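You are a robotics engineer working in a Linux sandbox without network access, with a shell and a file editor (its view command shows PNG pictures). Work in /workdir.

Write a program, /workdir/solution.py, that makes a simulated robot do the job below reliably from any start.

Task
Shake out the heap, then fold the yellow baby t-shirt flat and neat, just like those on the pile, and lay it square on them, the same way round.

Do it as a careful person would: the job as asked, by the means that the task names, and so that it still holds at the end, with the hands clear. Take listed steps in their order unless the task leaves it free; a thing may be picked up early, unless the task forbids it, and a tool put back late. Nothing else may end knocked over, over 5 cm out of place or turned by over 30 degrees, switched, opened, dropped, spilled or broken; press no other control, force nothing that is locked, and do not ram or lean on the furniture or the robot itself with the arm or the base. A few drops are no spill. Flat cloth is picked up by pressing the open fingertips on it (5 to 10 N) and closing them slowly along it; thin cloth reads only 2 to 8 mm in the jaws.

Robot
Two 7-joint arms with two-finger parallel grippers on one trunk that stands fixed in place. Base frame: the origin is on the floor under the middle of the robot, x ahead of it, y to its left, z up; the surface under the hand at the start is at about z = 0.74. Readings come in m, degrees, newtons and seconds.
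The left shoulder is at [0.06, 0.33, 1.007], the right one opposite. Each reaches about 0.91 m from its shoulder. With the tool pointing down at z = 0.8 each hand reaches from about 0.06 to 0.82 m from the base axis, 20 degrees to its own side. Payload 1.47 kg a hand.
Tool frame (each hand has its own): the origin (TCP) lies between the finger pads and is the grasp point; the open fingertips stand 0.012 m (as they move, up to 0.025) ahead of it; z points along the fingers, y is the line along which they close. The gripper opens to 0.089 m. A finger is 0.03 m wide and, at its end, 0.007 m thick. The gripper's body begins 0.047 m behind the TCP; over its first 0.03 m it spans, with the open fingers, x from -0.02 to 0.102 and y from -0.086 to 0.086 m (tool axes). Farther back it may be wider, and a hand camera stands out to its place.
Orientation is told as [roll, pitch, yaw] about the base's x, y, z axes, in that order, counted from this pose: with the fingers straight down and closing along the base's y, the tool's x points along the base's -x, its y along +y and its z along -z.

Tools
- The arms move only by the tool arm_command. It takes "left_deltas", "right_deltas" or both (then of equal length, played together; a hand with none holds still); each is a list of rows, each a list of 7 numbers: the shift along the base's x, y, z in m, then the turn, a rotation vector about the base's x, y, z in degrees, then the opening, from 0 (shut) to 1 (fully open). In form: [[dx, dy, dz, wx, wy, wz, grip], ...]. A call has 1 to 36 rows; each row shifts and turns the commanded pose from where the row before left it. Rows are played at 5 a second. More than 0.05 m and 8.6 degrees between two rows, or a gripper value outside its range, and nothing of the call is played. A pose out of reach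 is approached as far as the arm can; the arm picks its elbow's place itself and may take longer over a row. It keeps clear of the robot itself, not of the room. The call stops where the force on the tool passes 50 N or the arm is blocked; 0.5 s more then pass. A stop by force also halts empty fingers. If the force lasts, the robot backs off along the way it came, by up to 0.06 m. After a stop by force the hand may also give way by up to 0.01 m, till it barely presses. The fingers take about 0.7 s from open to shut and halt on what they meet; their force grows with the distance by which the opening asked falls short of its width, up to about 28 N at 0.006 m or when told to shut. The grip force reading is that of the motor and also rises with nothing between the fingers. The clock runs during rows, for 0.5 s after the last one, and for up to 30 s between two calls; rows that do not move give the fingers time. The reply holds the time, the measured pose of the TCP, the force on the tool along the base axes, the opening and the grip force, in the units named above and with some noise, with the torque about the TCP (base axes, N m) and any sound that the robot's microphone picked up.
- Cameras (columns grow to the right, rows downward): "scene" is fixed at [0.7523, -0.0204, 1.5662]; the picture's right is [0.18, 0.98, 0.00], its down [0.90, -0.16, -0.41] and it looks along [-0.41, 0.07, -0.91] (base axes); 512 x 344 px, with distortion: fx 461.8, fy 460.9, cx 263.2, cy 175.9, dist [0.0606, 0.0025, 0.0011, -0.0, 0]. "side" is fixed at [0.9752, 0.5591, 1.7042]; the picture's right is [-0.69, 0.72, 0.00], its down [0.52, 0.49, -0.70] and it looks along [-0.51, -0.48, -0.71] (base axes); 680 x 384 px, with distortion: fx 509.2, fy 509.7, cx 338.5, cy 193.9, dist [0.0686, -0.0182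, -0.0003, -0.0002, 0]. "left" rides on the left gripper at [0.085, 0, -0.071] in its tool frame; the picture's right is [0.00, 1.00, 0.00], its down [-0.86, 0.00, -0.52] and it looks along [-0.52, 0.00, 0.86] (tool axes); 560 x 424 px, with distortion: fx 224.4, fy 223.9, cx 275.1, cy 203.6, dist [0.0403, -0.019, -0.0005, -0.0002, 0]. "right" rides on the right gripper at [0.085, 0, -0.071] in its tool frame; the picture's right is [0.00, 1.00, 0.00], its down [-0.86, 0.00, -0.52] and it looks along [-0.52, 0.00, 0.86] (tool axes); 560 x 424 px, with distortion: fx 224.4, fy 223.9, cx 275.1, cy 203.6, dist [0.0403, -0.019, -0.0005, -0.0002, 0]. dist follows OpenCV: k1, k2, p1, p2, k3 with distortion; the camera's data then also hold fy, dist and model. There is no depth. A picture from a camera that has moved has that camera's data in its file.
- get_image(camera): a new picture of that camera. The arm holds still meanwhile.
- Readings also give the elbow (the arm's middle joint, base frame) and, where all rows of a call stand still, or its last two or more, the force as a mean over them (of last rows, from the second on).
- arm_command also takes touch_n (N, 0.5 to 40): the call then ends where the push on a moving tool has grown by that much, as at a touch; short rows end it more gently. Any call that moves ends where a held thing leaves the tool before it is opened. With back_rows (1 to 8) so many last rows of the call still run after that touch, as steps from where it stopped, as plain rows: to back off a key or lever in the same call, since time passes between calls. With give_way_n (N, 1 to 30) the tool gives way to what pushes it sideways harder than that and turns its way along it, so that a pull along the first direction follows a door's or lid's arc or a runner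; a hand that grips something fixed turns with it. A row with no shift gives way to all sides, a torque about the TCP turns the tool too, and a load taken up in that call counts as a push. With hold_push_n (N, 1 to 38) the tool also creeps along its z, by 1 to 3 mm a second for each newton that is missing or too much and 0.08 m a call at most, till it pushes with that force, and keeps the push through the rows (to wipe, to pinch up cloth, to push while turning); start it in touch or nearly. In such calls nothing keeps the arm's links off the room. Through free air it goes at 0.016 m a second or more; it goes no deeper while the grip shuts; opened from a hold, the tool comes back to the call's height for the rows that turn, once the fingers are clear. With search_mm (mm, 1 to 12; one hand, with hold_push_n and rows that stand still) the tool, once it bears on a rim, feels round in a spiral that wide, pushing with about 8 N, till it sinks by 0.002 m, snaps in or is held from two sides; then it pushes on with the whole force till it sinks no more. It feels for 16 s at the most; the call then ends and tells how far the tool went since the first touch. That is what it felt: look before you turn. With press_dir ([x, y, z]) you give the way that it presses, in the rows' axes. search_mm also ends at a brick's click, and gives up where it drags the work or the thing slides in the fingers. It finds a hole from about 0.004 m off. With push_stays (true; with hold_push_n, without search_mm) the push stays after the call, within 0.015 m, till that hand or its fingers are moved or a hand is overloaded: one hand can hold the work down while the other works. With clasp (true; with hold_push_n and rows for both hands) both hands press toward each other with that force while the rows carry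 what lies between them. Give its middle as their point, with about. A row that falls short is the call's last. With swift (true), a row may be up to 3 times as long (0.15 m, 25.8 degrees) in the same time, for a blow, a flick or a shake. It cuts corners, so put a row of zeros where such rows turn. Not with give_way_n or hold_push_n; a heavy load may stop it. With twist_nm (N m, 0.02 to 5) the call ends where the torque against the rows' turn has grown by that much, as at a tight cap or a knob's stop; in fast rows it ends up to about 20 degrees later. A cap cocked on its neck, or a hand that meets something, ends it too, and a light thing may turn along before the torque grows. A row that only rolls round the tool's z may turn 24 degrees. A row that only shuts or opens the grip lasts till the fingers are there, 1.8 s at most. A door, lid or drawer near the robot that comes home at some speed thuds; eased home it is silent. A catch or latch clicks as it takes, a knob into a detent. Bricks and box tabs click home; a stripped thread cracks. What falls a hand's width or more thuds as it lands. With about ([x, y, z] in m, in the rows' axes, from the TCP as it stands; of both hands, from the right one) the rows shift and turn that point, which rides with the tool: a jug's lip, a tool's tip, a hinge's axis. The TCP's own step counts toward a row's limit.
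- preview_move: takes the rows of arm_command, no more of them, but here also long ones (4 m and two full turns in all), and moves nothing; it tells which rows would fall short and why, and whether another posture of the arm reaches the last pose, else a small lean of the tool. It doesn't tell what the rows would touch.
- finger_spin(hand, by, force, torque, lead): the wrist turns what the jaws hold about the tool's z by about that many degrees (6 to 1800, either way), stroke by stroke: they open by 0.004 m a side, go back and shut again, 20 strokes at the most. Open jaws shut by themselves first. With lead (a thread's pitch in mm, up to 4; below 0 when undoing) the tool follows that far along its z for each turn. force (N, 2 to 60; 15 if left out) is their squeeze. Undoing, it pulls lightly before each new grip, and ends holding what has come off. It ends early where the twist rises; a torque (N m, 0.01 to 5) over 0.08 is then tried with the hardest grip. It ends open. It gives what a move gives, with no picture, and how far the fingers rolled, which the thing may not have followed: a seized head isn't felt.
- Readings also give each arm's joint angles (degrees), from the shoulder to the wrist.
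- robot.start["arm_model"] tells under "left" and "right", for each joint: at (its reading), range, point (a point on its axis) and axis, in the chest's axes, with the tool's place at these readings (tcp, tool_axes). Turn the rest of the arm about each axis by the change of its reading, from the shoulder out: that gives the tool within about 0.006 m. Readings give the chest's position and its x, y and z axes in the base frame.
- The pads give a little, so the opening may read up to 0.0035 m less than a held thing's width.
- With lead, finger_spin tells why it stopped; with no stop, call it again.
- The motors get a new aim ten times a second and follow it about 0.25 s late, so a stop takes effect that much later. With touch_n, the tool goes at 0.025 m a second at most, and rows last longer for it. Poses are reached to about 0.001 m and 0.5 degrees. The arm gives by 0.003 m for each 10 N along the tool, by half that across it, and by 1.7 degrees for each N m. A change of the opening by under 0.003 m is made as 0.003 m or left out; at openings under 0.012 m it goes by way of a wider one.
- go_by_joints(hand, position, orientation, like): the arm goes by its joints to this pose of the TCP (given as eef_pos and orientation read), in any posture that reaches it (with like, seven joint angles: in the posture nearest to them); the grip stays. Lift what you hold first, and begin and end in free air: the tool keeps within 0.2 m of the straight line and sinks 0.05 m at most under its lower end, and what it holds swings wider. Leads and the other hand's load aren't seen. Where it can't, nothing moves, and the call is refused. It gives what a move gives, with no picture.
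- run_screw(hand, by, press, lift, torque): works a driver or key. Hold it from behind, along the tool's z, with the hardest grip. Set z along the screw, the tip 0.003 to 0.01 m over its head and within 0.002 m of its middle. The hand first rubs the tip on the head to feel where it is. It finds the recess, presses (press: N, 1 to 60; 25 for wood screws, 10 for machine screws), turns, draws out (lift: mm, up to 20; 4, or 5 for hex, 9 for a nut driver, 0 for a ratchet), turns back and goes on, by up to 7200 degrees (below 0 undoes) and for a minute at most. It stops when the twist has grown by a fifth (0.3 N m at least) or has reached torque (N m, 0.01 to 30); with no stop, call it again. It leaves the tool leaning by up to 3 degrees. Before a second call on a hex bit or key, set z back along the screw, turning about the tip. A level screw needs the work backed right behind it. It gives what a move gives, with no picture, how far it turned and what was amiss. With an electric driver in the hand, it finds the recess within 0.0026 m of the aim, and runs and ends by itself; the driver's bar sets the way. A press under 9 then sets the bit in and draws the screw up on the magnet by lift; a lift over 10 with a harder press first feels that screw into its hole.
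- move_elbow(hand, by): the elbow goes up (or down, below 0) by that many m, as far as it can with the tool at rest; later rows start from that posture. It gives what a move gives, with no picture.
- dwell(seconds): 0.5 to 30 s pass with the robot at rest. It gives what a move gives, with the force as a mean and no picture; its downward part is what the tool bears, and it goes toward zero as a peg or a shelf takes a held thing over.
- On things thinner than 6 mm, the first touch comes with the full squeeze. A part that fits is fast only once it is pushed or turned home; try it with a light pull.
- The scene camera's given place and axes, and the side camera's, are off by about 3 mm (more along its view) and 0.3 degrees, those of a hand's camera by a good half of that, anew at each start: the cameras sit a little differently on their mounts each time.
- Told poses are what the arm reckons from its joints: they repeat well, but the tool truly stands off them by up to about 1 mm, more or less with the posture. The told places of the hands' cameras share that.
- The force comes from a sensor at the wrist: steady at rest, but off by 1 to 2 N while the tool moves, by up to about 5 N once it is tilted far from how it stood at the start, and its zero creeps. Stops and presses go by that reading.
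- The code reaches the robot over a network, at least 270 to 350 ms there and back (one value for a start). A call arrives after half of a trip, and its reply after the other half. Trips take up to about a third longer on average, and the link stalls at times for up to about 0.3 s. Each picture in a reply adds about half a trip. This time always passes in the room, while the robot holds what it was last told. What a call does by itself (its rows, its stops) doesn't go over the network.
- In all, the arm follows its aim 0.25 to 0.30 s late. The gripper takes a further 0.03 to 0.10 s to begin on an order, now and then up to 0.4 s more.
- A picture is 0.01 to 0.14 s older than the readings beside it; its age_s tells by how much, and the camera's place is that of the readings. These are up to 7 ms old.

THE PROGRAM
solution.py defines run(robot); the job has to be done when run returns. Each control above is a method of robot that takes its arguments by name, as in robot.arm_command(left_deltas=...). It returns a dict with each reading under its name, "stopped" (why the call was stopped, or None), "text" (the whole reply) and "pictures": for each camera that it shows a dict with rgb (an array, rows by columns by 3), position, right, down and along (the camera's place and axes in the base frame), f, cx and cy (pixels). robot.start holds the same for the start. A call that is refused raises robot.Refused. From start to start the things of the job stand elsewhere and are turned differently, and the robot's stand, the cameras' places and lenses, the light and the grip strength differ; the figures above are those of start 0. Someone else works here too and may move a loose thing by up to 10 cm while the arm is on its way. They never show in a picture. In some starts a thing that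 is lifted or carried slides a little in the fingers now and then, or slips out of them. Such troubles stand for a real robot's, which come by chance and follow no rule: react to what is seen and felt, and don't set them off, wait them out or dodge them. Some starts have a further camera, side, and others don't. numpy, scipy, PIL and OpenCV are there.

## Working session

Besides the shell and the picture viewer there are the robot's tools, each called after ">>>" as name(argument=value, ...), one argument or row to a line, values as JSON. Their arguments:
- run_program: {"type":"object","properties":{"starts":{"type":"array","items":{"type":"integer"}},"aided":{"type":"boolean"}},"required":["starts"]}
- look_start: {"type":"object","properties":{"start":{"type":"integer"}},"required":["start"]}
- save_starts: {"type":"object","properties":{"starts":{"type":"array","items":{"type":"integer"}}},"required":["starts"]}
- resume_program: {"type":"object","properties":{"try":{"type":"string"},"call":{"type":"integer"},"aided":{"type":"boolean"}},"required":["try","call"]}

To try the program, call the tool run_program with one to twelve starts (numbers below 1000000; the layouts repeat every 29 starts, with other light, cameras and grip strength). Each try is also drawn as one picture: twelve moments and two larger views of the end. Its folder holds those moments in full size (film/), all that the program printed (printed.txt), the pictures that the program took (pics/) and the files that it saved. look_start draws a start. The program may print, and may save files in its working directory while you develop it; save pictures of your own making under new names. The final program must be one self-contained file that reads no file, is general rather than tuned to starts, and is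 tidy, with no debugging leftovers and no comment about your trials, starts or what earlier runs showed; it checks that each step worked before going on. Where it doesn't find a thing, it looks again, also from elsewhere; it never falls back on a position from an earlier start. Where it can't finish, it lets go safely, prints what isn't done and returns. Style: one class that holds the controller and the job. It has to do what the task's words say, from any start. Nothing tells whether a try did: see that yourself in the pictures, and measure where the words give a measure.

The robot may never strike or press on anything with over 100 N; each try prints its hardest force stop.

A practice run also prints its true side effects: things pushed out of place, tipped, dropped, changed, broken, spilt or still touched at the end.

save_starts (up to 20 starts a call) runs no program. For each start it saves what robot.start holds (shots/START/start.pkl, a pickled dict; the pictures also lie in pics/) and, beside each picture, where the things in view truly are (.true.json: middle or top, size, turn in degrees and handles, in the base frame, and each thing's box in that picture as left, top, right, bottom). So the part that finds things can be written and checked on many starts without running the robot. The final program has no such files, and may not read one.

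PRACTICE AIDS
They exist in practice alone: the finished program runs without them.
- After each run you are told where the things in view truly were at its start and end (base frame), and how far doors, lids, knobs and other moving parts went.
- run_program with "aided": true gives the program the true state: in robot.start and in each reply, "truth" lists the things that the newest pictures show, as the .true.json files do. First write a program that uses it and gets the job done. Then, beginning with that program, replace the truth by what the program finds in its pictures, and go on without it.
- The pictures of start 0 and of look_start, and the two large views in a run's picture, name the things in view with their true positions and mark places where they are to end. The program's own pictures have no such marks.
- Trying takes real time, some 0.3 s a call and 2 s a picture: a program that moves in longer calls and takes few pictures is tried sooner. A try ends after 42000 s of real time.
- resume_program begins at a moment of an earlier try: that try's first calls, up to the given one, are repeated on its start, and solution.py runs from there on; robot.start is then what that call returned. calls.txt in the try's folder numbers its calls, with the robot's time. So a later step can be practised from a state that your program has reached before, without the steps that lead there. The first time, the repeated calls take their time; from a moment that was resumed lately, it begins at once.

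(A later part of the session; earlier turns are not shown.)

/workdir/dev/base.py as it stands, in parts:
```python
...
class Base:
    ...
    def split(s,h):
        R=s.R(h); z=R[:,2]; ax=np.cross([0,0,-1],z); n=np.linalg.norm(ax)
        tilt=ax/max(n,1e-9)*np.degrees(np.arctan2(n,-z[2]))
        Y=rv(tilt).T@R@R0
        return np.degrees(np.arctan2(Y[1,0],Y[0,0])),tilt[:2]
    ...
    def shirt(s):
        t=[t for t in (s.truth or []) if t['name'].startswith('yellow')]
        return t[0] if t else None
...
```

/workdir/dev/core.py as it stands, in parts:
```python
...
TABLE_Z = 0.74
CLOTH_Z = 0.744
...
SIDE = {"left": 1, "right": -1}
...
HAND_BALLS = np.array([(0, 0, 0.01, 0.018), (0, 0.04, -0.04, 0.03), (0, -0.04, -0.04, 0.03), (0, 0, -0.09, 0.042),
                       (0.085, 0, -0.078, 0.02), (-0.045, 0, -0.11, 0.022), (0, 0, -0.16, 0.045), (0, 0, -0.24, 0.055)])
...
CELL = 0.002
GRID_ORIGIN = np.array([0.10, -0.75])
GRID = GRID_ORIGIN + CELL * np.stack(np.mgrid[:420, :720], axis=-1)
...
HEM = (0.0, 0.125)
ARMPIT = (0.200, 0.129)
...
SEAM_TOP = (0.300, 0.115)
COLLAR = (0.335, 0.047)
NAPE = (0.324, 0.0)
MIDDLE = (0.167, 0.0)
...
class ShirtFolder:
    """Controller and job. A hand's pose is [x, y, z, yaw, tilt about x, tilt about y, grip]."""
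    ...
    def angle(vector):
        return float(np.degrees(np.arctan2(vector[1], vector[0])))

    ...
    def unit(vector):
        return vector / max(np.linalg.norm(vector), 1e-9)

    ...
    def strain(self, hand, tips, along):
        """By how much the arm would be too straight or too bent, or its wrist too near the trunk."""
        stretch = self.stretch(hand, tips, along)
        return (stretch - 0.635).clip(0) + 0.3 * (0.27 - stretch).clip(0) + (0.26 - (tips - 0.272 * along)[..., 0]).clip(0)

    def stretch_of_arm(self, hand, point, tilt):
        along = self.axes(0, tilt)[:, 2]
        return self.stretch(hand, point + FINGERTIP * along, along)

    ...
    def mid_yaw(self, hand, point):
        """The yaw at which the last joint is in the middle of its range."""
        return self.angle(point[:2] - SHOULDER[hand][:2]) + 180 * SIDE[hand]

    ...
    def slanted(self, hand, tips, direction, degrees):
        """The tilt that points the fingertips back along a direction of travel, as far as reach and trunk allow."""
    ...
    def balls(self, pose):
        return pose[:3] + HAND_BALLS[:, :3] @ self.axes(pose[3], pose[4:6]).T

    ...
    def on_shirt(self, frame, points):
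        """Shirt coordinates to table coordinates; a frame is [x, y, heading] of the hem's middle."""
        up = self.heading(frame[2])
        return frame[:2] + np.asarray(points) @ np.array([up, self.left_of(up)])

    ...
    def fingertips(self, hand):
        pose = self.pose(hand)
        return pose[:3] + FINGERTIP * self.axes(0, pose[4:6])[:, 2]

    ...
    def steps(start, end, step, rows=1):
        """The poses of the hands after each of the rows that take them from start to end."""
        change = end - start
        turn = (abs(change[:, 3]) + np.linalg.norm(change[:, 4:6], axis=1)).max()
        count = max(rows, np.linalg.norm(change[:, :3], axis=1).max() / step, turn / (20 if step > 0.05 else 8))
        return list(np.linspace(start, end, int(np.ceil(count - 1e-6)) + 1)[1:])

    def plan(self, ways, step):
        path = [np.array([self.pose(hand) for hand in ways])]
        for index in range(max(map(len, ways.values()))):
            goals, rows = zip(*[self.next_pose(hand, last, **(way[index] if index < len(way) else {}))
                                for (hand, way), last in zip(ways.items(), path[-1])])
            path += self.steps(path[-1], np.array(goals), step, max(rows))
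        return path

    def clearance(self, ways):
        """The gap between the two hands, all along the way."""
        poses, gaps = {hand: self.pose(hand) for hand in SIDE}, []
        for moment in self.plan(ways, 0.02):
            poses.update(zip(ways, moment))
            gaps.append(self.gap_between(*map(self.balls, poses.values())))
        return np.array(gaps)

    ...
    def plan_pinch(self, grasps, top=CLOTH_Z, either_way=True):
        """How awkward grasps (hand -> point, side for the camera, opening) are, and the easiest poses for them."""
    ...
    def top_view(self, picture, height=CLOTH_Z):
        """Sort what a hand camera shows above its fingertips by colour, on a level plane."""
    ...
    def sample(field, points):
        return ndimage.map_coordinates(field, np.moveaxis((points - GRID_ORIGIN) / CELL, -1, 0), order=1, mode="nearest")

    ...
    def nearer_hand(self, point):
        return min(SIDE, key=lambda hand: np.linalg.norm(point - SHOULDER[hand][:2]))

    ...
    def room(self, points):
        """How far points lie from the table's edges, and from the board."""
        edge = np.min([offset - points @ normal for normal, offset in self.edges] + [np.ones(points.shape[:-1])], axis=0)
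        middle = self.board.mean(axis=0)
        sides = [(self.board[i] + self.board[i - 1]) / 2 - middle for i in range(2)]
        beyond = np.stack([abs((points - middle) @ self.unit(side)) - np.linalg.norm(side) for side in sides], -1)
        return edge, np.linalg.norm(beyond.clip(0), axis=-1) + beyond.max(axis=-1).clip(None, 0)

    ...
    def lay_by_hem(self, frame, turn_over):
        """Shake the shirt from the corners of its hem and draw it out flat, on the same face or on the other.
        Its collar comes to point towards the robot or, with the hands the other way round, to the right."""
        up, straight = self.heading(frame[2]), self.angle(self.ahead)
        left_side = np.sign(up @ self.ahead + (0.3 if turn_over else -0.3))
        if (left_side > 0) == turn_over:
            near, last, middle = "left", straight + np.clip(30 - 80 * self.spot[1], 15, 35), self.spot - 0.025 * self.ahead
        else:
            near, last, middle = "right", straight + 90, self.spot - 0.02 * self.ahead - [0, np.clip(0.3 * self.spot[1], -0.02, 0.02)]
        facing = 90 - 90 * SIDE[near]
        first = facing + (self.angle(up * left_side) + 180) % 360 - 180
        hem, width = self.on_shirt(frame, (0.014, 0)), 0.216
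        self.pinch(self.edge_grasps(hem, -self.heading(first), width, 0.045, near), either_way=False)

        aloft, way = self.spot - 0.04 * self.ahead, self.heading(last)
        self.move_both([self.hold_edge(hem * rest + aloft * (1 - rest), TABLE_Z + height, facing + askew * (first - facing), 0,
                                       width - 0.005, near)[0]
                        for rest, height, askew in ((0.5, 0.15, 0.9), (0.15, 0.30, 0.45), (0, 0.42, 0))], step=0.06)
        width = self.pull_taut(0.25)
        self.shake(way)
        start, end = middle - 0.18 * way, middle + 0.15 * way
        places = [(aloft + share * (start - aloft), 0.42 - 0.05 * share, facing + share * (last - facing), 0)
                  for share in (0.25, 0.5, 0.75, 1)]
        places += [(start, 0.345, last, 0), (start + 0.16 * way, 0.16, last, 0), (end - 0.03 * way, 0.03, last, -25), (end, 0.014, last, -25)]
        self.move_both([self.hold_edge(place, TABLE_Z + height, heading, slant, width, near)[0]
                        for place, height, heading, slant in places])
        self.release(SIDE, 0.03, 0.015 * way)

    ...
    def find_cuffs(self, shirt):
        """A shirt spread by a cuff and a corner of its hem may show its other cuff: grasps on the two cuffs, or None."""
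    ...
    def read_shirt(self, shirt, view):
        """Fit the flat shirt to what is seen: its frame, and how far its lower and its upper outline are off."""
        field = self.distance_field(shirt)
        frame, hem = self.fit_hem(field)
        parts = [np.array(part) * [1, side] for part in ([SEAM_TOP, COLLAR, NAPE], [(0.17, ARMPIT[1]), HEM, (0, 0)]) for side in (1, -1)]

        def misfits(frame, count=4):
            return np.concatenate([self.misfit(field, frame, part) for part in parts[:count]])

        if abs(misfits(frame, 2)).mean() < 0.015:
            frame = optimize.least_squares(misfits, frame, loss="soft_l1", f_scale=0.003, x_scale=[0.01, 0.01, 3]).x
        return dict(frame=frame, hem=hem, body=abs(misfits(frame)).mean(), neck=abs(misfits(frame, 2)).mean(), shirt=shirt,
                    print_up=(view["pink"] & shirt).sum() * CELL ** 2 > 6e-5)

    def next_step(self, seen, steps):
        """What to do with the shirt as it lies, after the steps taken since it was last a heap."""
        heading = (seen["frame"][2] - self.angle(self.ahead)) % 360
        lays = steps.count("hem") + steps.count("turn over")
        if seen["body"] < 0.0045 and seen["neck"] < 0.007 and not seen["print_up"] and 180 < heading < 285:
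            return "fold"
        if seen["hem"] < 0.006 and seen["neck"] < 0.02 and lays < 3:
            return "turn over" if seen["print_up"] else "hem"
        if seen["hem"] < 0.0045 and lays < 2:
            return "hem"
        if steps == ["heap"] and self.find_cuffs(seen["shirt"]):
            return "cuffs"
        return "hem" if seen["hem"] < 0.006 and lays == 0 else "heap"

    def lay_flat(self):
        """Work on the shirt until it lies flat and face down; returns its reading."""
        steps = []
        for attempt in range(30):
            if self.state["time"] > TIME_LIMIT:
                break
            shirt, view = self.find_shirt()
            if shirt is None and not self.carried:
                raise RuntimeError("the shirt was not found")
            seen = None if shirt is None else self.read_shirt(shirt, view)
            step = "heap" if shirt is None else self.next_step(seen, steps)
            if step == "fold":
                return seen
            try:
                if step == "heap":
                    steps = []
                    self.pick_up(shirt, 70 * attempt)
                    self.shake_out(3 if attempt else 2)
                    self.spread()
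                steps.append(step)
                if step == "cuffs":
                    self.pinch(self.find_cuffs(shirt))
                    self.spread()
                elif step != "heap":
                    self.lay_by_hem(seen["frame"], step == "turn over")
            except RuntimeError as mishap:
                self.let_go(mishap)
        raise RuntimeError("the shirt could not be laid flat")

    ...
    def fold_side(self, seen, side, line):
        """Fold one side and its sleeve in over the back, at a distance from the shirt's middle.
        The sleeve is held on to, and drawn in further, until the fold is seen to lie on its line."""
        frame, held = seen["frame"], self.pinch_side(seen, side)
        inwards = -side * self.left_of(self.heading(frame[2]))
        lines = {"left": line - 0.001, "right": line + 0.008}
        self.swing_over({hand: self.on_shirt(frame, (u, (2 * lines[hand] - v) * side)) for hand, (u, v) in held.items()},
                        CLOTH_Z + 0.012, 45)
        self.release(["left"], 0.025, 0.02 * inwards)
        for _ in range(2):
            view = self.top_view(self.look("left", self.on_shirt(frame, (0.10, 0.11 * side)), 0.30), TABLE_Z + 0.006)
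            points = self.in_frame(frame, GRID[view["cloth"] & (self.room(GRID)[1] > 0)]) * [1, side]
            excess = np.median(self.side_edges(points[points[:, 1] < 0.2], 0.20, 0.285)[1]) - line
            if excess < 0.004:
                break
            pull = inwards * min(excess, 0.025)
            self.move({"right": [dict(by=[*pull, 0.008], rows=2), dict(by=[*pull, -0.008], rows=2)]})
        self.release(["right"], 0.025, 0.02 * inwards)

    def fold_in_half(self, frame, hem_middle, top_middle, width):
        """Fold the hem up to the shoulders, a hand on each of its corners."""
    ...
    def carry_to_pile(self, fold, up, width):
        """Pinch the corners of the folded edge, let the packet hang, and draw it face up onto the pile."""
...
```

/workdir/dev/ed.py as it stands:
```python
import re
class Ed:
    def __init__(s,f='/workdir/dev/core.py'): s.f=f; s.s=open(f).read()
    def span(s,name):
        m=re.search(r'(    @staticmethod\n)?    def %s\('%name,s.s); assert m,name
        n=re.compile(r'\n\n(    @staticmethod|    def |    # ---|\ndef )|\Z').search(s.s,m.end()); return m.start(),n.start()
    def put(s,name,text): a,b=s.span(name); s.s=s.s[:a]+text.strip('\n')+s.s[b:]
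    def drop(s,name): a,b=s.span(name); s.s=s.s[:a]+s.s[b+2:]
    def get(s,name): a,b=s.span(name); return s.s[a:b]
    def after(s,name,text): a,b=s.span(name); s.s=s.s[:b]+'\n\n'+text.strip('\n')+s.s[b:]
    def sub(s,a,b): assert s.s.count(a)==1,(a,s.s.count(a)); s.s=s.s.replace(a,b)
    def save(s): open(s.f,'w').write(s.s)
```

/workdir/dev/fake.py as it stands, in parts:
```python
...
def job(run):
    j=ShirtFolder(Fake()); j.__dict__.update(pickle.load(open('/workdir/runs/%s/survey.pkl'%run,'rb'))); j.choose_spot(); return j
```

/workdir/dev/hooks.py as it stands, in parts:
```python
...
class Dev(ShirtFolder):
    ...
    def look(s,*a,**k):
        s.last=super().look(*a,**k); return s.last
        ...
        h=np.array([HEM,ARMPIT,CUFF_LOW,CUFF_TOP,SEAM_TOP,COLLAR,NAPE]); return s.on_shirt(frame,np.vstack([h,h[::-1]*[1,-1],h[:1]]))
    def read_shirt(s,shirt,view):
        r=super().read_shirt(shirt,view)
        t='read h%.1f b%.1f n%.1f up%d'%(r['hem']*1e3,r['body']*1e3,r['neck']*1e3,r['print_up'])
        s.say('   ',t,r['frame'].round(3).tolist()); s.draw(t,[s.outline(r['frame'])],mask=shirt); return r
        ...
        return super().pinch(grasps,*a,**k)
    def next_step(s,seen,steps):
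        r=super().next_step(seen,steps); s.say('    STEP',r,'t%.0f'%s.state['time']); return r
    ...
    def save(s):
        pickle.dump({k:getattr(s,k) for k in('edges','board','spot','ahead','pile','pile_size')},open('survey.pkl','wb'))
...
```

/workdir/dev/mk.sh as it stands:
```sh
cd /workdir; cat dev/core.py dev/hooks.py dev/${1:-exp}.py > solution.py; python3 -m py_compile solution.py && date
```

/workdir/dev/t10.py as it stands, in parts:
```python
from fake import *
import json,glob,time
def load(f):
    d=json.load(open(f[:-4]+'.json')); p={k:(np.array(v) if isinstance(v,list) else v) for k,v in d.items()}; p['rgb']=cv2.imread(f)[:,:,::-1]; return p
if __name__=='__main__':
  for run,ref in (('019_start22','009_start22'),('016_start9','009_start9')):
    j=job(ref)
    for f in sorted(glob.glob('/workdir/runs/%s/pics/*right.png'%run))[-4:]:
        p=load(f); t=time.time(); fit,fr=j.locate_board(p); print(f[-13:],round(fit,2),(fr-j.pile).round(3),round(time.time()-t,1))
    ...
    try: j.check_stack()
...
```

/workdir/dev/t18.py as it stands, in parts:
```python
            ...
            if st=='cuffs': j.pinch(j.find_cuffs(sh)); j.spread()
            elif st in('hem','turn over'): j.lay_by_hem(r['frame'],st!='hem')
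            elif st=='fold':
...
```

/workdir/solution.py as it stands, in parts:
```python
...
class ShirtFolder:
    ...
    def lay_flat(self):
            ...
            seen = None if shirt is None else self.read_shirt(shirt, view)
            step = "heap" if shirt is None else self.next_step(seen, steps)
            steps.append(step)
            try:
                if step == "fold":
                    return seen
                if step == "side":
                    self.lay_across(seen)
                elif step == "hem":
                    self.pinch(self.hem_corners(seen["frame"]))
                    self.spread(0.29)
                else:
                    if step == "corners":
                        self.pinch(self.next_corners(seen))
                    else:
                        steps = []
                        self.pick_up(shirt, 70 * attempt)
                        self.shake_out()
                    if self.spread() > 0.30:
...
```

View /workdir/viz/a.jpg

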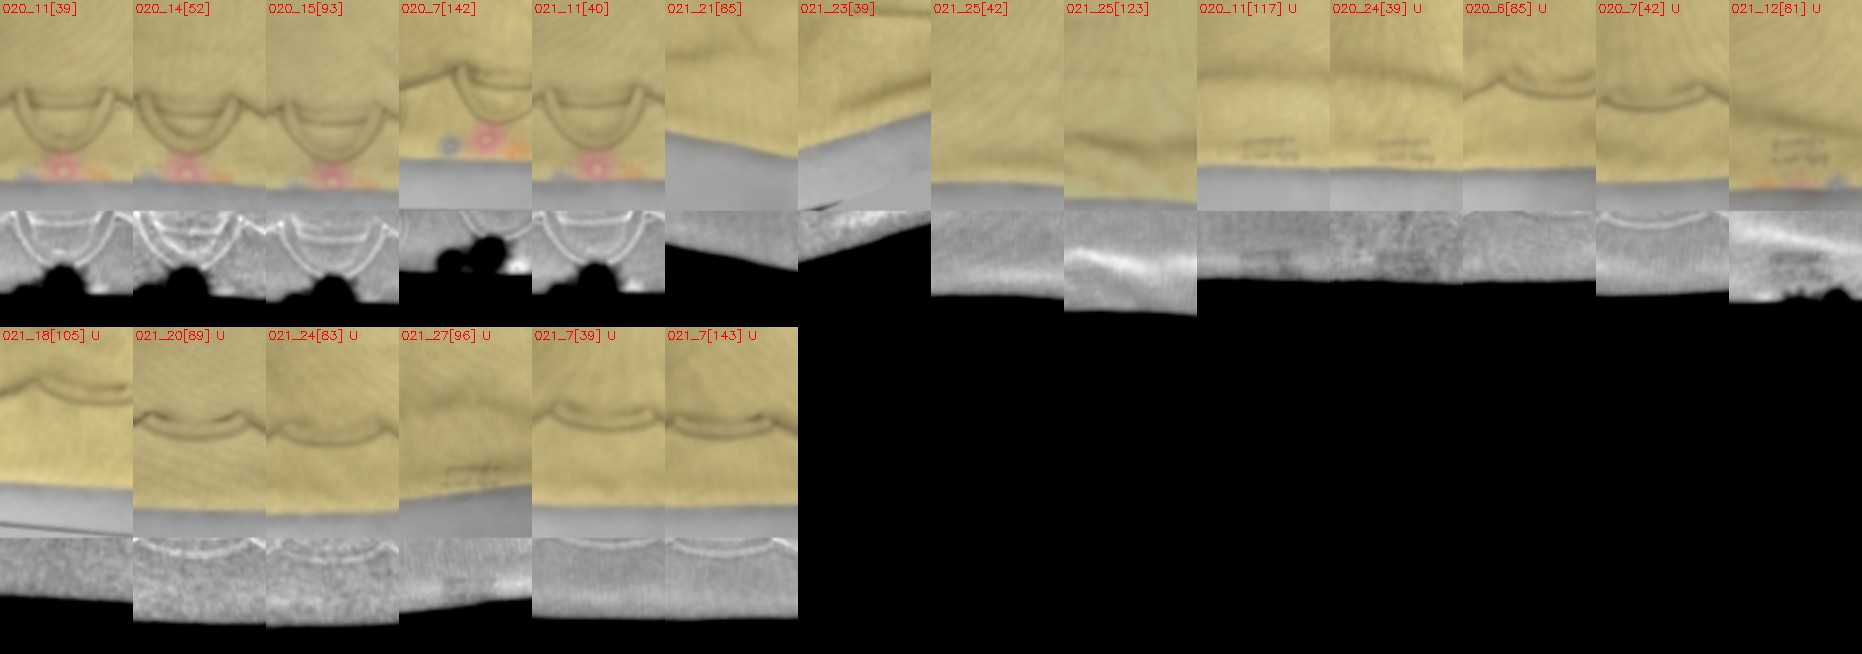

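```bash
cd /workdir/dev; cat > t20.py <<'E'
from t10 import *
for name,up,c in sorted(pickle.load(open('/tmp/face.pkl','rb')),key=lambda c:c[1]):
    inner=ndimage.binary_erosion(c['cloth']>0.5,iterations=3,border_value=1); out=[]
    for size in(3,4,5):
        t=((ndimage.grey_closing(c['light'],(size,size))-c['light'])*inner).max(0)
        out.append(np.round([np.median(t[23:47]),np.median(np.r_[t[2:14],t[-14:-2]])],3).tolist())
    print(name,int(up),out,int(c['pink'].sum()))
E
python3 t20.py
```

```text
020_11[39] 0 [[0.04, 0.056], [0.062, 0.098], [0.086, 0.12]] 164
020_14[52] 0 [[0.042, 0.071], [0.086, 0.109], [0.093, 0.142]] 173
020_15[93] 0 [[0.043, 0.056], [0.055, 0.091], [0.091, 0.11]] 161
020_7[142] 0 [[0.056, 0.046], [0.086, 0.086], [0.106, 0.119]] 151
021_11[40] 0 [[0.039, 0.053], [0.063, 0.087], [0.082, 0.119]] 160
021_21[85] 0 [[0.01, 0.013], [0.017, 0.022], [0.028, 0.029]] 0
021_23[39] 0 [[0.021, 0.025], [0.035, 0.046], [0.051, 0.06]] 0
021_25[42] 0 [[0.016, 0.016], [0.023, 0.023], [0.028, 0.027]] 0
021_25[123] 0 [[0.015, 0.015], [0.027, 0.023], [0.038, 0.034]] 0
020_11[117] 1 [[0.029, 0.013], [0.058, 0.022], [0.073, 0.032]] 0
020_24[39] 1 [[0.036, 0.018], [0.054, 0.028], [0.082, 0.036]] 0
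020_6[85] 1 [[0.04, 0.052], [0.073, 0.091], [0.105, 0.12]] 0
020_7[42] 1 [[0.038, 0.046], [0.081, 0.087], [0.101, 0.119]] 0
021_12[81] 1 [[0.037, 0.015], [0.066, 0.024], [0.088, 0.031]] 26
021_18[105] 1 [[0.042, 0.047], [0.079, 0.082], [0.102, 0.127]] 0
021_20[89] 1 [[0.041, 0.088], [0.07, 0.144], [0.097, 0.18]] 0
021_24[83] 1 [[0.034, 0.039], [0.066, 0.064], [0.089, 0.092]] 0
021_27[96] 1 [[0.046, 0.02], [0.084, 0.03], [0.107, 0.032]] 0
021_7[39] 1 [[0.043, 0.04], [0.069, 0.078], [0.101, 0.105]] 0
021_7[143] 1 [[0.048, 0.053], [0.066, 0.092], [0.104, 0.121]] 0
```

```bash
cd /workdir/dev; python3 - <<'E'
from ed import Ed
e=Ed()
old=e.get('lay_by_hem'); tail=old[old.index("        hem, width = self.on_shirt"):]
e.put('lay_by_hem','''
    def lay_by_hem(self, seen):
        """Shake the shirt from the corners of its hem and draw it out flat. Turned to the left it keeps its face,
        turned to the right it comes to lie on the other; where the arms allow neither, it is laid nearly straight."""
        frame, straight = seen["frame"], self.angle(self.ahead)
        if seen["face_up"] and frame[2] < 225:
            near, last = "right", straight + 90
        else:
            near, last = "left", straight + (20 if seen["face_up"] or self.spot[1] > 0.04 else 86)
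        facing = 90 - 90 * SIDE[near]
        first = facing + frame[2] - 180
        middle = self.spot - 0.02 * self.ahead - [0, np.clip(0.2 * self.spot[1], -0.015, 0.015)]
'''+tail)
e.sub("""        return dict(frame=frame, hem=hem, body=abs(misfits(frame)).mean(), neck=abs(misfits(frame, 2)).mean(), shirt=shirt,
                    print_up=(view["pink"] & shirt).sum() * CELL ** 2 > 6e-5)
""","""        frame[2] %= 360
        neck, flower = abs(misfits(frame, 2)).mean(), (view["pink"] & shirt).sum() * CELL ** 2
        face_up = flower > 1e-4 if neck < 0.04 else flower < 3e-4 and self.shows_lines(view, field, frame)
        return dict(shirt=shirt, frame=frame, hem=hem, neck=neck, body=abs(misfits(frame)).mean(), face_up=face_up)
""")
e.sub('''"""Fit the flat shirt to what is seen: its frame, and how far its lower and its upper outline are off."""''','''"""Fit the flat shirt to what is seen: its frame, how far its outline is off, and whether it lies face up.
        If its top has flopped over, a shirt that lies face up shows its lettering or its nape, but no flower."""''')
e.sub('    def read_shirt(','''    def shows_lines(self, view, field, frame):
        """Whether thin dark lines cross the middle of the shirt."""
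        strip = self.on_shirt(frame, np.stack(np.mgrid[0.05:0.27:CELL, -0.024:0.024:CELL], axis=-1))
        light = self.sample(view["light"], strip)
        lines = (ndimage.grey_closing(light, 5) - light) * (self.sample(field, strip) < -0.006)
        return np.median(lines.max(axis=0)) > 0.06

    def read_shirt(''')
e.put('next_step','''
    def next_step(self, seen, steps):
        """What to do with the shirt as it lies, after the steps taken since it was last a heap."""
        heading = seen["frame"][2]
        if seen["body"] < 0.0045 and seen["neck"] < 0.007 and not seen["face_up"] and 180 < heading < 290:
            return "fold"
        hem_at_hand = 130 < heading < 290 and steps.count("hem") < (3 if seen["neck"] < 0.02 else 2)
        if hem_at_hand and seen["hem"] < (0.006 if seen["neck"] < 0.02 else 0.0045):
            return "hem"
        return "cuffs" if steps == ["heap"] and self.find_cuffs(seen["shirt"]) else "heap"
''')
e.sub("""                elif step != "heap":
                    self.lay_by_hem(seen["frame"], step == "turn over")
""","""                if step == "hem":
                    self.lay_by_hem(seen)
""")
e.sub("""            view = self.top_view(self.look("left", self.on_shirt(frame, (0.10, 0.11 * side)), 0.30), TABLE_Z + 0.006)
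""","""            picture = self.look("left", self.on_shirt(frame, (0.07, 0.11 * side)), 0.30, -side * inwards)
            view = self.top_view(picture, TABLE_Z + 0.006)
""")
e.save()
h=Ed('hooks.py'); h.sub("r['print_up']","r['face_up']"); h.save()
t=Ed('t18.py'); t.sub("elif st in('hem','turn over'): j.lay_by_hem(r['frame'],st!='hem')","elif st=='hem': j.lay_by_hem(r); st+='U'*int(r['face_up'])"); t.save()
E
python3 t18.py '021_*'; cat > t21.py <<'E'
# dry run of lay + folds with an ideal shirt for several spots
from t10 import *
import traceback
def ideal(j,frame):
    h=np.array([HEM,ARMPIT,(0.2,0.16),(0.28,0.155),SEAM_TOP,COLLAR,NAPE]); m=np.zeros(GRID.shape[:2],'u1')
    cv2.fillPoly(m,[np.round((j.on_shirt(frame,np.vstack([h,h[::-1]*[1,-1]]))-GRID_ORIGIN)/CELL)[:,::-1].astype('i4')],1); return m>0
if __name__=='__main__':
 for n in sys.argv[1].split(','):
  for up in (0,1):
    j=job('021_start'+n); j.robot.verbose=False; j.change_posture=lambda *a:None; j.follow_pile=lambda *a:None; j.picture=lambda h:None
    j.look(j.nearer_hand(j.spot),j.spot,0.48); print('==',n,up,j.spot.round(2)); j.robot.verbose=len(sys.argv)>2
    costs=[]; pp=j.plan_pinch
    def pinch(g,top=CLOTH_Z,drift=(0,0),either_way=True):
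        costs.append(j.plan_pinch(g,top,either_way)[0]); return ShirtFolder.pinch(j,g,top,drift,either_way)
    j.pinch=pinch; worst=[]
    def move(ways,step=0.045,**k):
        P=np.array(j.plan(ways,step)); st=np.array([[j.stretch_of_arm(h,p[:3],p[4:6]) for h,p in zip(ways,m)] for m in P]); tw=np.array([[abs(p[3]-j.mid_yaw(h,p)) for h,p in zip(ways,m)] for m in P])
        if st.max()>0.648 or st.min()<0.24 or tw.max()>160: print('   ',traceback.extract_stack()[-3].name,traceback.extract_stack()[-2].name,st.min().round(3),st.max().round(3),tw.max().round())
        worst.append(j.clearance(ways).min()); return ShirtFolder.move(j,ways,step,**k)
    j.move=move
    try:
        j.lay_by_hem(dict(frame=np.array([*(j.spot+0.08*j.ahead),180+j.angle(j.ahead)]),face_up=up))
        a,b=j.fingertips('left')[:2],j.fingertips('right')[:2]; fr=np.array([*(a+b)/2,j.angle(a-b)+(270 if up else 90)])
        r=dict(frame=fr,shirt=ideal(j,fr)); j.top_view=lambda *a:dict(cloth=r['shirt'])
        for s in(-1,1): j.fold_side(r,s,.081); p=j.on_shirt(fr,MIDDLE); j.look(j.nearer_hand(p),p,.38)
        j.fold_in_half(fr,0,0,.158); p=j.on_shirt(fr,(.245,0)); j.look(j.nearer_hand(p),p,.38)
        j.carry_to_pile(j.on_shirt(fr,(0.16,0)),j.heading(fr[2]),0.13); j.look('right',j.pile[:2],.42)
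    except RuntimeError as e: print(e,[f.name for f in traceback.extract_tb(e.__traceback__)])
    print('   pinch',costs,'gap',round(min(worst),3))
E
python3 t21.py 11,19,20,25,18,7,12,27
```

```text
11 53 fold the hands cannot get at the cloth ['<module>', 'fold_in_half', 'pinch', 'pinch']
== 11 0 [0.55 0.21]
    fold_side release 0.473 0.488 161.0
    look travel 0.357 0.477 160.0
    <module> fold_side 0.628 0.66 27.0
    <module> fold_side 0.66 0.694 31.0
    fold_side release 0.694 0.713 33.0
    look travel 0.348 0.718 51.0
the hands cannot get at the cloth ['<module>', 'fold_in_half', 'pinch', 'pinch']
   pinch [0, 0, 360, inf] gap 0.045
== 11 1 [0.55 0.21]
    look travel 0.221 0.531 95.0
    <module> fold_side 0.622 0.664 131.0
    look travel 0.221 0.221 18.0
    <module> fold_side 0.664 0.707 128.0
    fold_side release 0.707 0.725 125.0
    look travel 0.221 0.728 125.0
    fold_side release 0.222 0.275 94.0
    look travel 0.222 0.393 94.0
    pinch travel 0.195 0.641 40.0
    pinch pinch 0.205 0.641 40.0
    pinch pinch 0.234 0.641 40.0
    carry_to_pile move_both 0.24 0.635 103.0
    look travel 0.232 0.428 102.0
   pinch [0, 0, 756, 792, 936] gap 0.008
== 19 0 [0.56 0.07]
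    <module> fold_side 0.437 0.439 165.0
    <module> fold_side 0.439 0.445 170.0
    fold_side release 0.435 0.447 172.0
    look travel 0.364 0.441 172.0
   pinch [0, 0, 396, 2199, 180] gap 0.01
== 19 1 [0.56 0.07]
    <module> fold_side 0.618 0.665 120.0
    <module> fold_side 0.665 0.712 117.0
    fold_side release 0.712 0.731 115.0
    look travel 0.284 0.731 115.0
    fold_in_half release 0.24 0.646 43.0
    look travel 0.24 0.645 45.0
   pinch [0, 0, 0, 288, 360] gap 0.011
== 20 0 [0.53 0.03]
    fold_side release 0.637 0.654 129.0
    look travel 0.263 0.652 129.0
    look travel 0.245 0.663 48.0
   pinch [0, 0, 0, 288, 180] gap 0.01
== 20 1 [0.53 0.03]
    <module> fold_side 0.606 0.651 129.0
    fold_side release 0.651 0.669 125.0
    look travel 0.265 0.667 125.0
    look travel 0.239 0.438 136.0
   pinch [0, 0, 0, 288, 180] gap 0.01
== 25 0 [0.55 0.03]
    <module> fold_side 0.647 0.693 121.0
    fold_side release 0.693 0.712 119.0
    look travel 0.287 0.71 118.0
    look travel 0.236 0.454 129.0
   pinch [0, 0, 0, 288, 180] gap 0.01
== 25 1 [0.55 0.03]
    <module> fold_side 0.611 0.658 120.0
    <module> fold_side 0.658 0.705 117.0
    fold_side release 0.705 0.724 115.0
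    look travel 0.293 0.722 115.0
    look travel 0.234 0.454 123.0
   pinch [0, 0, 0, 288, 180] gap 0.01
== 18 0 [ 0.57 -0.01]
    <module> fold_side 0.642 0.689 120.0
    fold_side release 0.689 0.708 118.0
    look travel 0.297 0.7 117.0
   pinch [0, 0, 0, 288, 180] gap 0.01
== 18 1 [ 0.57 -0.01]
    <module> fold_side 0.607 0.654 119.0
    <module> fold_side 0.654 0.702 116.0
    fold_side release 0.702 0.721 114.0
    look travel 0.297 0.713 114.0
   pinch [0, 0, 0, 288, 180] gap 0.01
== 7 0 [ 0.56 -0.01]
    <module> fold_side 0.628 0.674 122.0
    fold_side release 0.674 0.693 119.0
    look travel 0.291 0.685 119.0
   pinch [0, 0, 0, 288, 180] gap 0.01
== 7 1 [ 0.56 -0.01]
    <module> fold_side 0.64 0.687 118.0
    fold_side release 0.687 0.706 116.0
    look travel 0.292 0.698 115.0
   pinch [0, 0, 0, 288, 180] gap 0.01
== 12 0 [ 0.53 -0.12]
    fold_side release 0.64 0.66 105.0
    look travel 0.31 0.652 105.0
    <module> fold_side 0.206 0.248 110.0
    fold_side release 0.176 0.206 111.0
    look travel 0.176 0.501 110.0
   pinch [0, 0, 0, 288, 180] gap 0.01
== 12 1 [ 0.53 -0.12]
    <module> fold_side 0.599 0.649 103.0
    fold_side release 0.649 0.669 101.0
    look travel 0.312 0.661 101.0
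    <module> fold_side 0.209 0.252 105.0
    fold_side release 0.176 0.209 106.0
    look travel 0.176 0.497 105.0
   pinch [0, 0, 0, 288, 180] gap 0.01
== 27 0 [ 0.52 -0.08]
    fold_side release 0.629 0.648 114.0
    <module> fold_side 0.222 0.258 121.0
    fold_side release 0.199 0.222 123.0
    look travel 0.2 0.472 122.0
   pinch [0, 0, 0, 288, 180] gap 0.01
== 27 1 [ 0.52 -0.08]
    fold_side release 0.638 0.658 110.0
    look travel 0.295 0.65 110.0
    <module> fold_side 0.218 0.257 116.0
    fold_side release 0.192 0.218 118.0
    look travel 0.193 0.468 117.0
   pinch [0, 0, 0, 288, 180] gap 0.01
```

```bash
cd /workdir/dev; python3 - <<'E'
from ed import Ed
e=Ed()
e.sub('straight + (20 if seen["face_up"] or self.spot[1] > 0.04 else 86)','straight + (20 if seen["face_up"] else 86)')
e.sub("where the arms allow neither, it is laid nearly straight.","where that turn is too far, it is first laid straight.")
e.sub("        middle = self.spot - 0.02 * self.ahead - [0, np.clip(0.2 * self.spot[1], -0.015, 0.015)]\n","        middle = self.spot - 0.02 * self.ahead - [0, np.clip(0.4 * self.spot[1], -0.015, self.room(self.spot)[1] - 0.19)]\n")
e.sub("4000 * self.strain(hand, tips, along), tilt))","4000 * self.strain(hand, tips + onwards, along), tilt))")
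e.sub("""        options = []
        for slant in range(degrees""","""        options, onwards = [], np.array([*(0.015 * self.unit(direction)), 0.02])
        for slant in range(degrees""")
e.sub("""            self.move({"right": [dict(by=[*pull, 0.008], rows=2), dict(by=[*pull, -0.008], rows=2)]})
""","""            tips = self.fingertips("right")
            self.move({"right": [dict(tips=point, tilt=self.slanted("right", point, inwards, 45), rows=2)
                                 for point in (tips + [*pull, 0.008], tips + [*(2 * pull), 0])]})
""")
e.save()
E
python3 t21.py 11,19,25,12; python3 t21.py 12 v | head -9;  python3 t21.py 11 v | grep -A9 "=="
```

```text
== 11 0 [0.55 0.21]
    lay_by_hem move_both 0.212 0.635 132.0
    pinch travel 0.234 0.622 141.0
    look travel 0.227 0.542 95.0
    look travel 0.227 0.227 17.0
    look travel 0.227 0.633 127.0
    pinch travel 0.224 0.645 41.0
    pinch pinch 0.238 0.645 41.0
    look travel 0.232 0.428 102.0
   pinch [0, 0, 144, 468, 576] gap 0.008
== 11 1 [0.55 0.21]
    look travel 0.228 0.53 99.0
    look travel 0.228 0.228 24.0
    look travel 0.228 0.622 123.0
    pinch travel 0.204 0.619 38.0
    pinch pinch 0.224 0.62 38.0
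    look travel 0.232 0.428 102.0
   pinch [0, 0, 324, 288, 936] gap 0.008
== 19 0 [0.56 0.07]
   pinch [0, 0, 0, 288, 360] gap 0.011
== 19 1 [0.56 0.07]
    fold_in_half release 0.239 0.645 43.0
    look travel 0.239 0.643 45.0
   pinch [0, 0, 0, 288, 360] gap 0.011
== 25 0 [0.55 0.03]
    look travel 0.235 0.455 128.0
   pinch [0, 0, 0, 288, 180] gap 0.01
== 25 1 [0.55 0.03]
    look travel 0.233 0.455 123.0
   pinch [0, 0, 0, 288, 180] gap 0.01
== 12 0 [ 0.53 -0.12]
   pinch [0, 0, 0, 288, 180] gap 0.01
== 12 1 [ 0.53 -0.12]
   pinch [0, 0, 0, 288, 180] gap 0.01
== 12 0 [ 0.53 -0.12]
l [ 0.589 -0.011  0.841] [ 0.  0. 94.] r [ 0.606 -0.226  0.841] [ 0.  0. 94.] 7
l [ 0.589 -0.011  0.771] [ 0.  0. 94.] r [ 0.606 -0.226  0.771] [-0.  0. 95.] 4
l [ 0.589 -0.011  0.771] [ 0.  0. 94.] r [ 0.606 -0.226  0.771] [-0.  0. 95.] 8
l [ 0.491 -0.021  1.185] [-2.  0. 90.] r [ 0.491 -0.232  1.185] [ 0. -0. 90.] 9
l [ 0.491 -0.002  1.185] [-2.  0. 90.] r [ 0.491 -0.252  1.185] [ 0. -0. 90.] 1
l [ 0.491 -0.005  1.185] [-2.  0. 90.] r [ 0.491 -0.249  1.185] [ 0. -0. 90.] 1
l [ 0.491 -0.005  1.185] [-2.  0. 90.] r [ 0.491 -0.249  1.185] [ 0. -0. 90.] 9
l [0.385 0.05  0.776] [  26.    5. -177.] r [0.629 0.048 0.778] [  18.    6. -178.] 30
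== 11 0 [0.55 0.21]
l [0.6   0.327 0.841] [ 0.  0. 96.] r [0.622 0.113 0.841] [ 0.  0. 96.] 6
l [0.6   0.327 0.771] [-0. -0. 96.] r [0.622 0.113 0.771] [ 0.  0. 96.] 4
l [0.6   0.327 0.771] [-0. -0. 96.] r [0.622 0.113 0.771] [ 0.  0. 96.] 8
l [0.506 0.314 1.185] [-0. -0. 90.] r [0.503 0.098 1.184] [ -6. -12.  91.] 9
l [0.506 0.334 1.185] [-0. -0. 90.] r [0.503 0.079 1.184] [ -6. -12.  91.] 1
l [0.506 0.331 1.185] [-0. -0. 90.] r [0.503 0.082 1.184] [ -6. -12.  91.] 1
l [0.506 0.331 1.185] [-0. -0. 90.] r [0.503 0.082 1.184] [ -6. -12.  91.] 9
    lay_by_hem move_both 0.212 0.635 132.0
l [0.391 0.332 0.767] [  59.    8. -165.] r [0.636 0.299 0.766] [-61.   7. 169.] 35
--
== 11 1 [0.55 0.21]
l [0.6   0.327 0.841] [  0.   0. -84.] r [0.622 0.113 0.841] [  0.   0. -84.] 8
l [0.6   0.327 0.771] [  0.   0. -84.] r [0.622 0.113 0.771] [  0.   0. -84.] 4
l [0.6   0.327 0.771] [  0.   0. -84.] r [0.622 0.113 0.771] [  0.   0. -84.] 8
l [0.506 0.314 1.185] [  0.   0. -90.] r [0.503 0.098 1.184] [  6.  12. -89.] 9
l [0.506 0.334 1.185] [  0.   0. -90.] r [0.503 0.079 1.184] [  6.  12. -89.] 1
l [0.506 0.331 1.185] [  0.   0. -90.] r [0.503 0.082 1.184] [  6.  12. -89.] 1
l [0.506 0.331 1.185] [  0.   0. -90.] r [0.503 0.082 1.184] [  6.  12. -89.] 9
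l [0.63  0.339 0.776] [  26.    0. -174.] r [0.387 0.294 0.778] [ -18.    6. -176.] 29
l [0.616 0.354 0.856] [  26.    0. -174.] r [0.373 0.309 0.858] [ -18.    6. -176.] 6
```

```bash
cd /workdir/dev; python3 - <<'E'
from ed import Ed
e=Ed()
e.sub("np.interp(width, [0.13, 0.21], [30, 0])","np.interp(width, [0.13, 0.21, 0.24], [30, 0, -9])")
e.sub("        middle = self.spot - 0.02 * self.ahead - [0, np.clip(0.4 * self.spot[1], -0.015, self.room(self.spot)[1] - 0.19)]\n",
"        middle = self.spot - [np.clip(0.25 * self.spot[1], 0.02, 0.05), np.clip(0.4 * self.spot[1], -0.015, self.room(self.spot)[1] - 0.19)]\n")
e.put('headroom','''
    def headroom(self, pose):
        """How far the hand may sink before its knuckles, body or camera come too near the table."""
        heights = self.balls(pose)[:, 2] - HAND_BALLS[:, 3] - TABLE_Z
        return min(heights[1:3].min(), heights[3:].min() - 0.012)
''')
e.sub("pose[2] += max(0, 0.012 - self.headroom(pose))","pose[2] -= min(0, self.headroom(pose))")
e.save()
E
python3 t21.py 11,19,25,12; sed -i 's/^WALL=.*/WALL=6600/' hooks.py; sh mk.sh; df -h /workdir | tail -1
```

```text
== 11 0 [0.55 0.21]
    lay_by_hem move_both 0.228 0.635 132.0
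    pinch travel 0.228 0.631 144.0
    pinch pinch 0.224 0.431 144.0
    pinch pinch 0.224 0.434 144.0
    fold_side swing_over 0.236 0.609 142.0
    look travel 0.208 0.536 94.0
    look travel 0.208 0.208 19.0
    look travel 0.208 0.63 129.0
    pinch travel 0.203 0.625 43.0
    pinch pinch 0.213 0.625 43.0
    pinch pinch 0.232 0.619 43.0
    carry_to_pile move_both 0.238 0.629 103.0
    look travel 0.232 0.428 102.0
   pinch [0, 0, 0, 468, 576] gap 0.008
== 11 1 [0.55 0.21]
    pinch travel 0.23 0.546 139.0
    pinch pinch 0.216 0.426 139.0
    pinch pinch 0.216 0.429 139.0
    fold_side swing_over 0.227 0.619 137.0
    look travel 0.21 0.524 99.0
    look travel 0.21 0.21 26.0
    look travel 0.21 0.62 125.0
    pinch travel 0.208 0.628 40.0
    pinch pinch 0.223 0.628 40.0
    pinch pinch 0.24 0.622 40.0
    look travel 0.232 0.428 102.0
   pinch [0, 0, 36, 288, 576] gap 0.008
== 19 0 [0.56 0.07]
   pinch [0, 0, 0, 288, 360] gap 0.011
== 19 1 [0.56 0.07]
    fold_in_half release 0.24 0.644 43.0
    look travel 0.24 0.642 45.0
   pinch [0, 0, 0, 288, 360] gap 0.011
== 25 0 [0.55 0.03]
    look travel 0.236 0.454 129.0
   pinch [0, 0, 0, 288, 180] gap 0.01
== 25 1 [0.55 0.03]
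    look travel 0.234 0.454 123.0
   pinch [0, 0, 0, 288, 180] gap 0.01
== 12 0 [ 0.53 -0.12]
    pinch travel 0.261 0.659 133.0
   pinch [0, 0, 0, 288, 180] gap 0.01
== 12 1 [ 0.53 -0.12]
   pinch [0, 0, 0, 288, 180] gap 0.01
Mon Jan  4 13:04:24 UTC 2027
/dev/vda        252G  2.1G   80G   3% /
```

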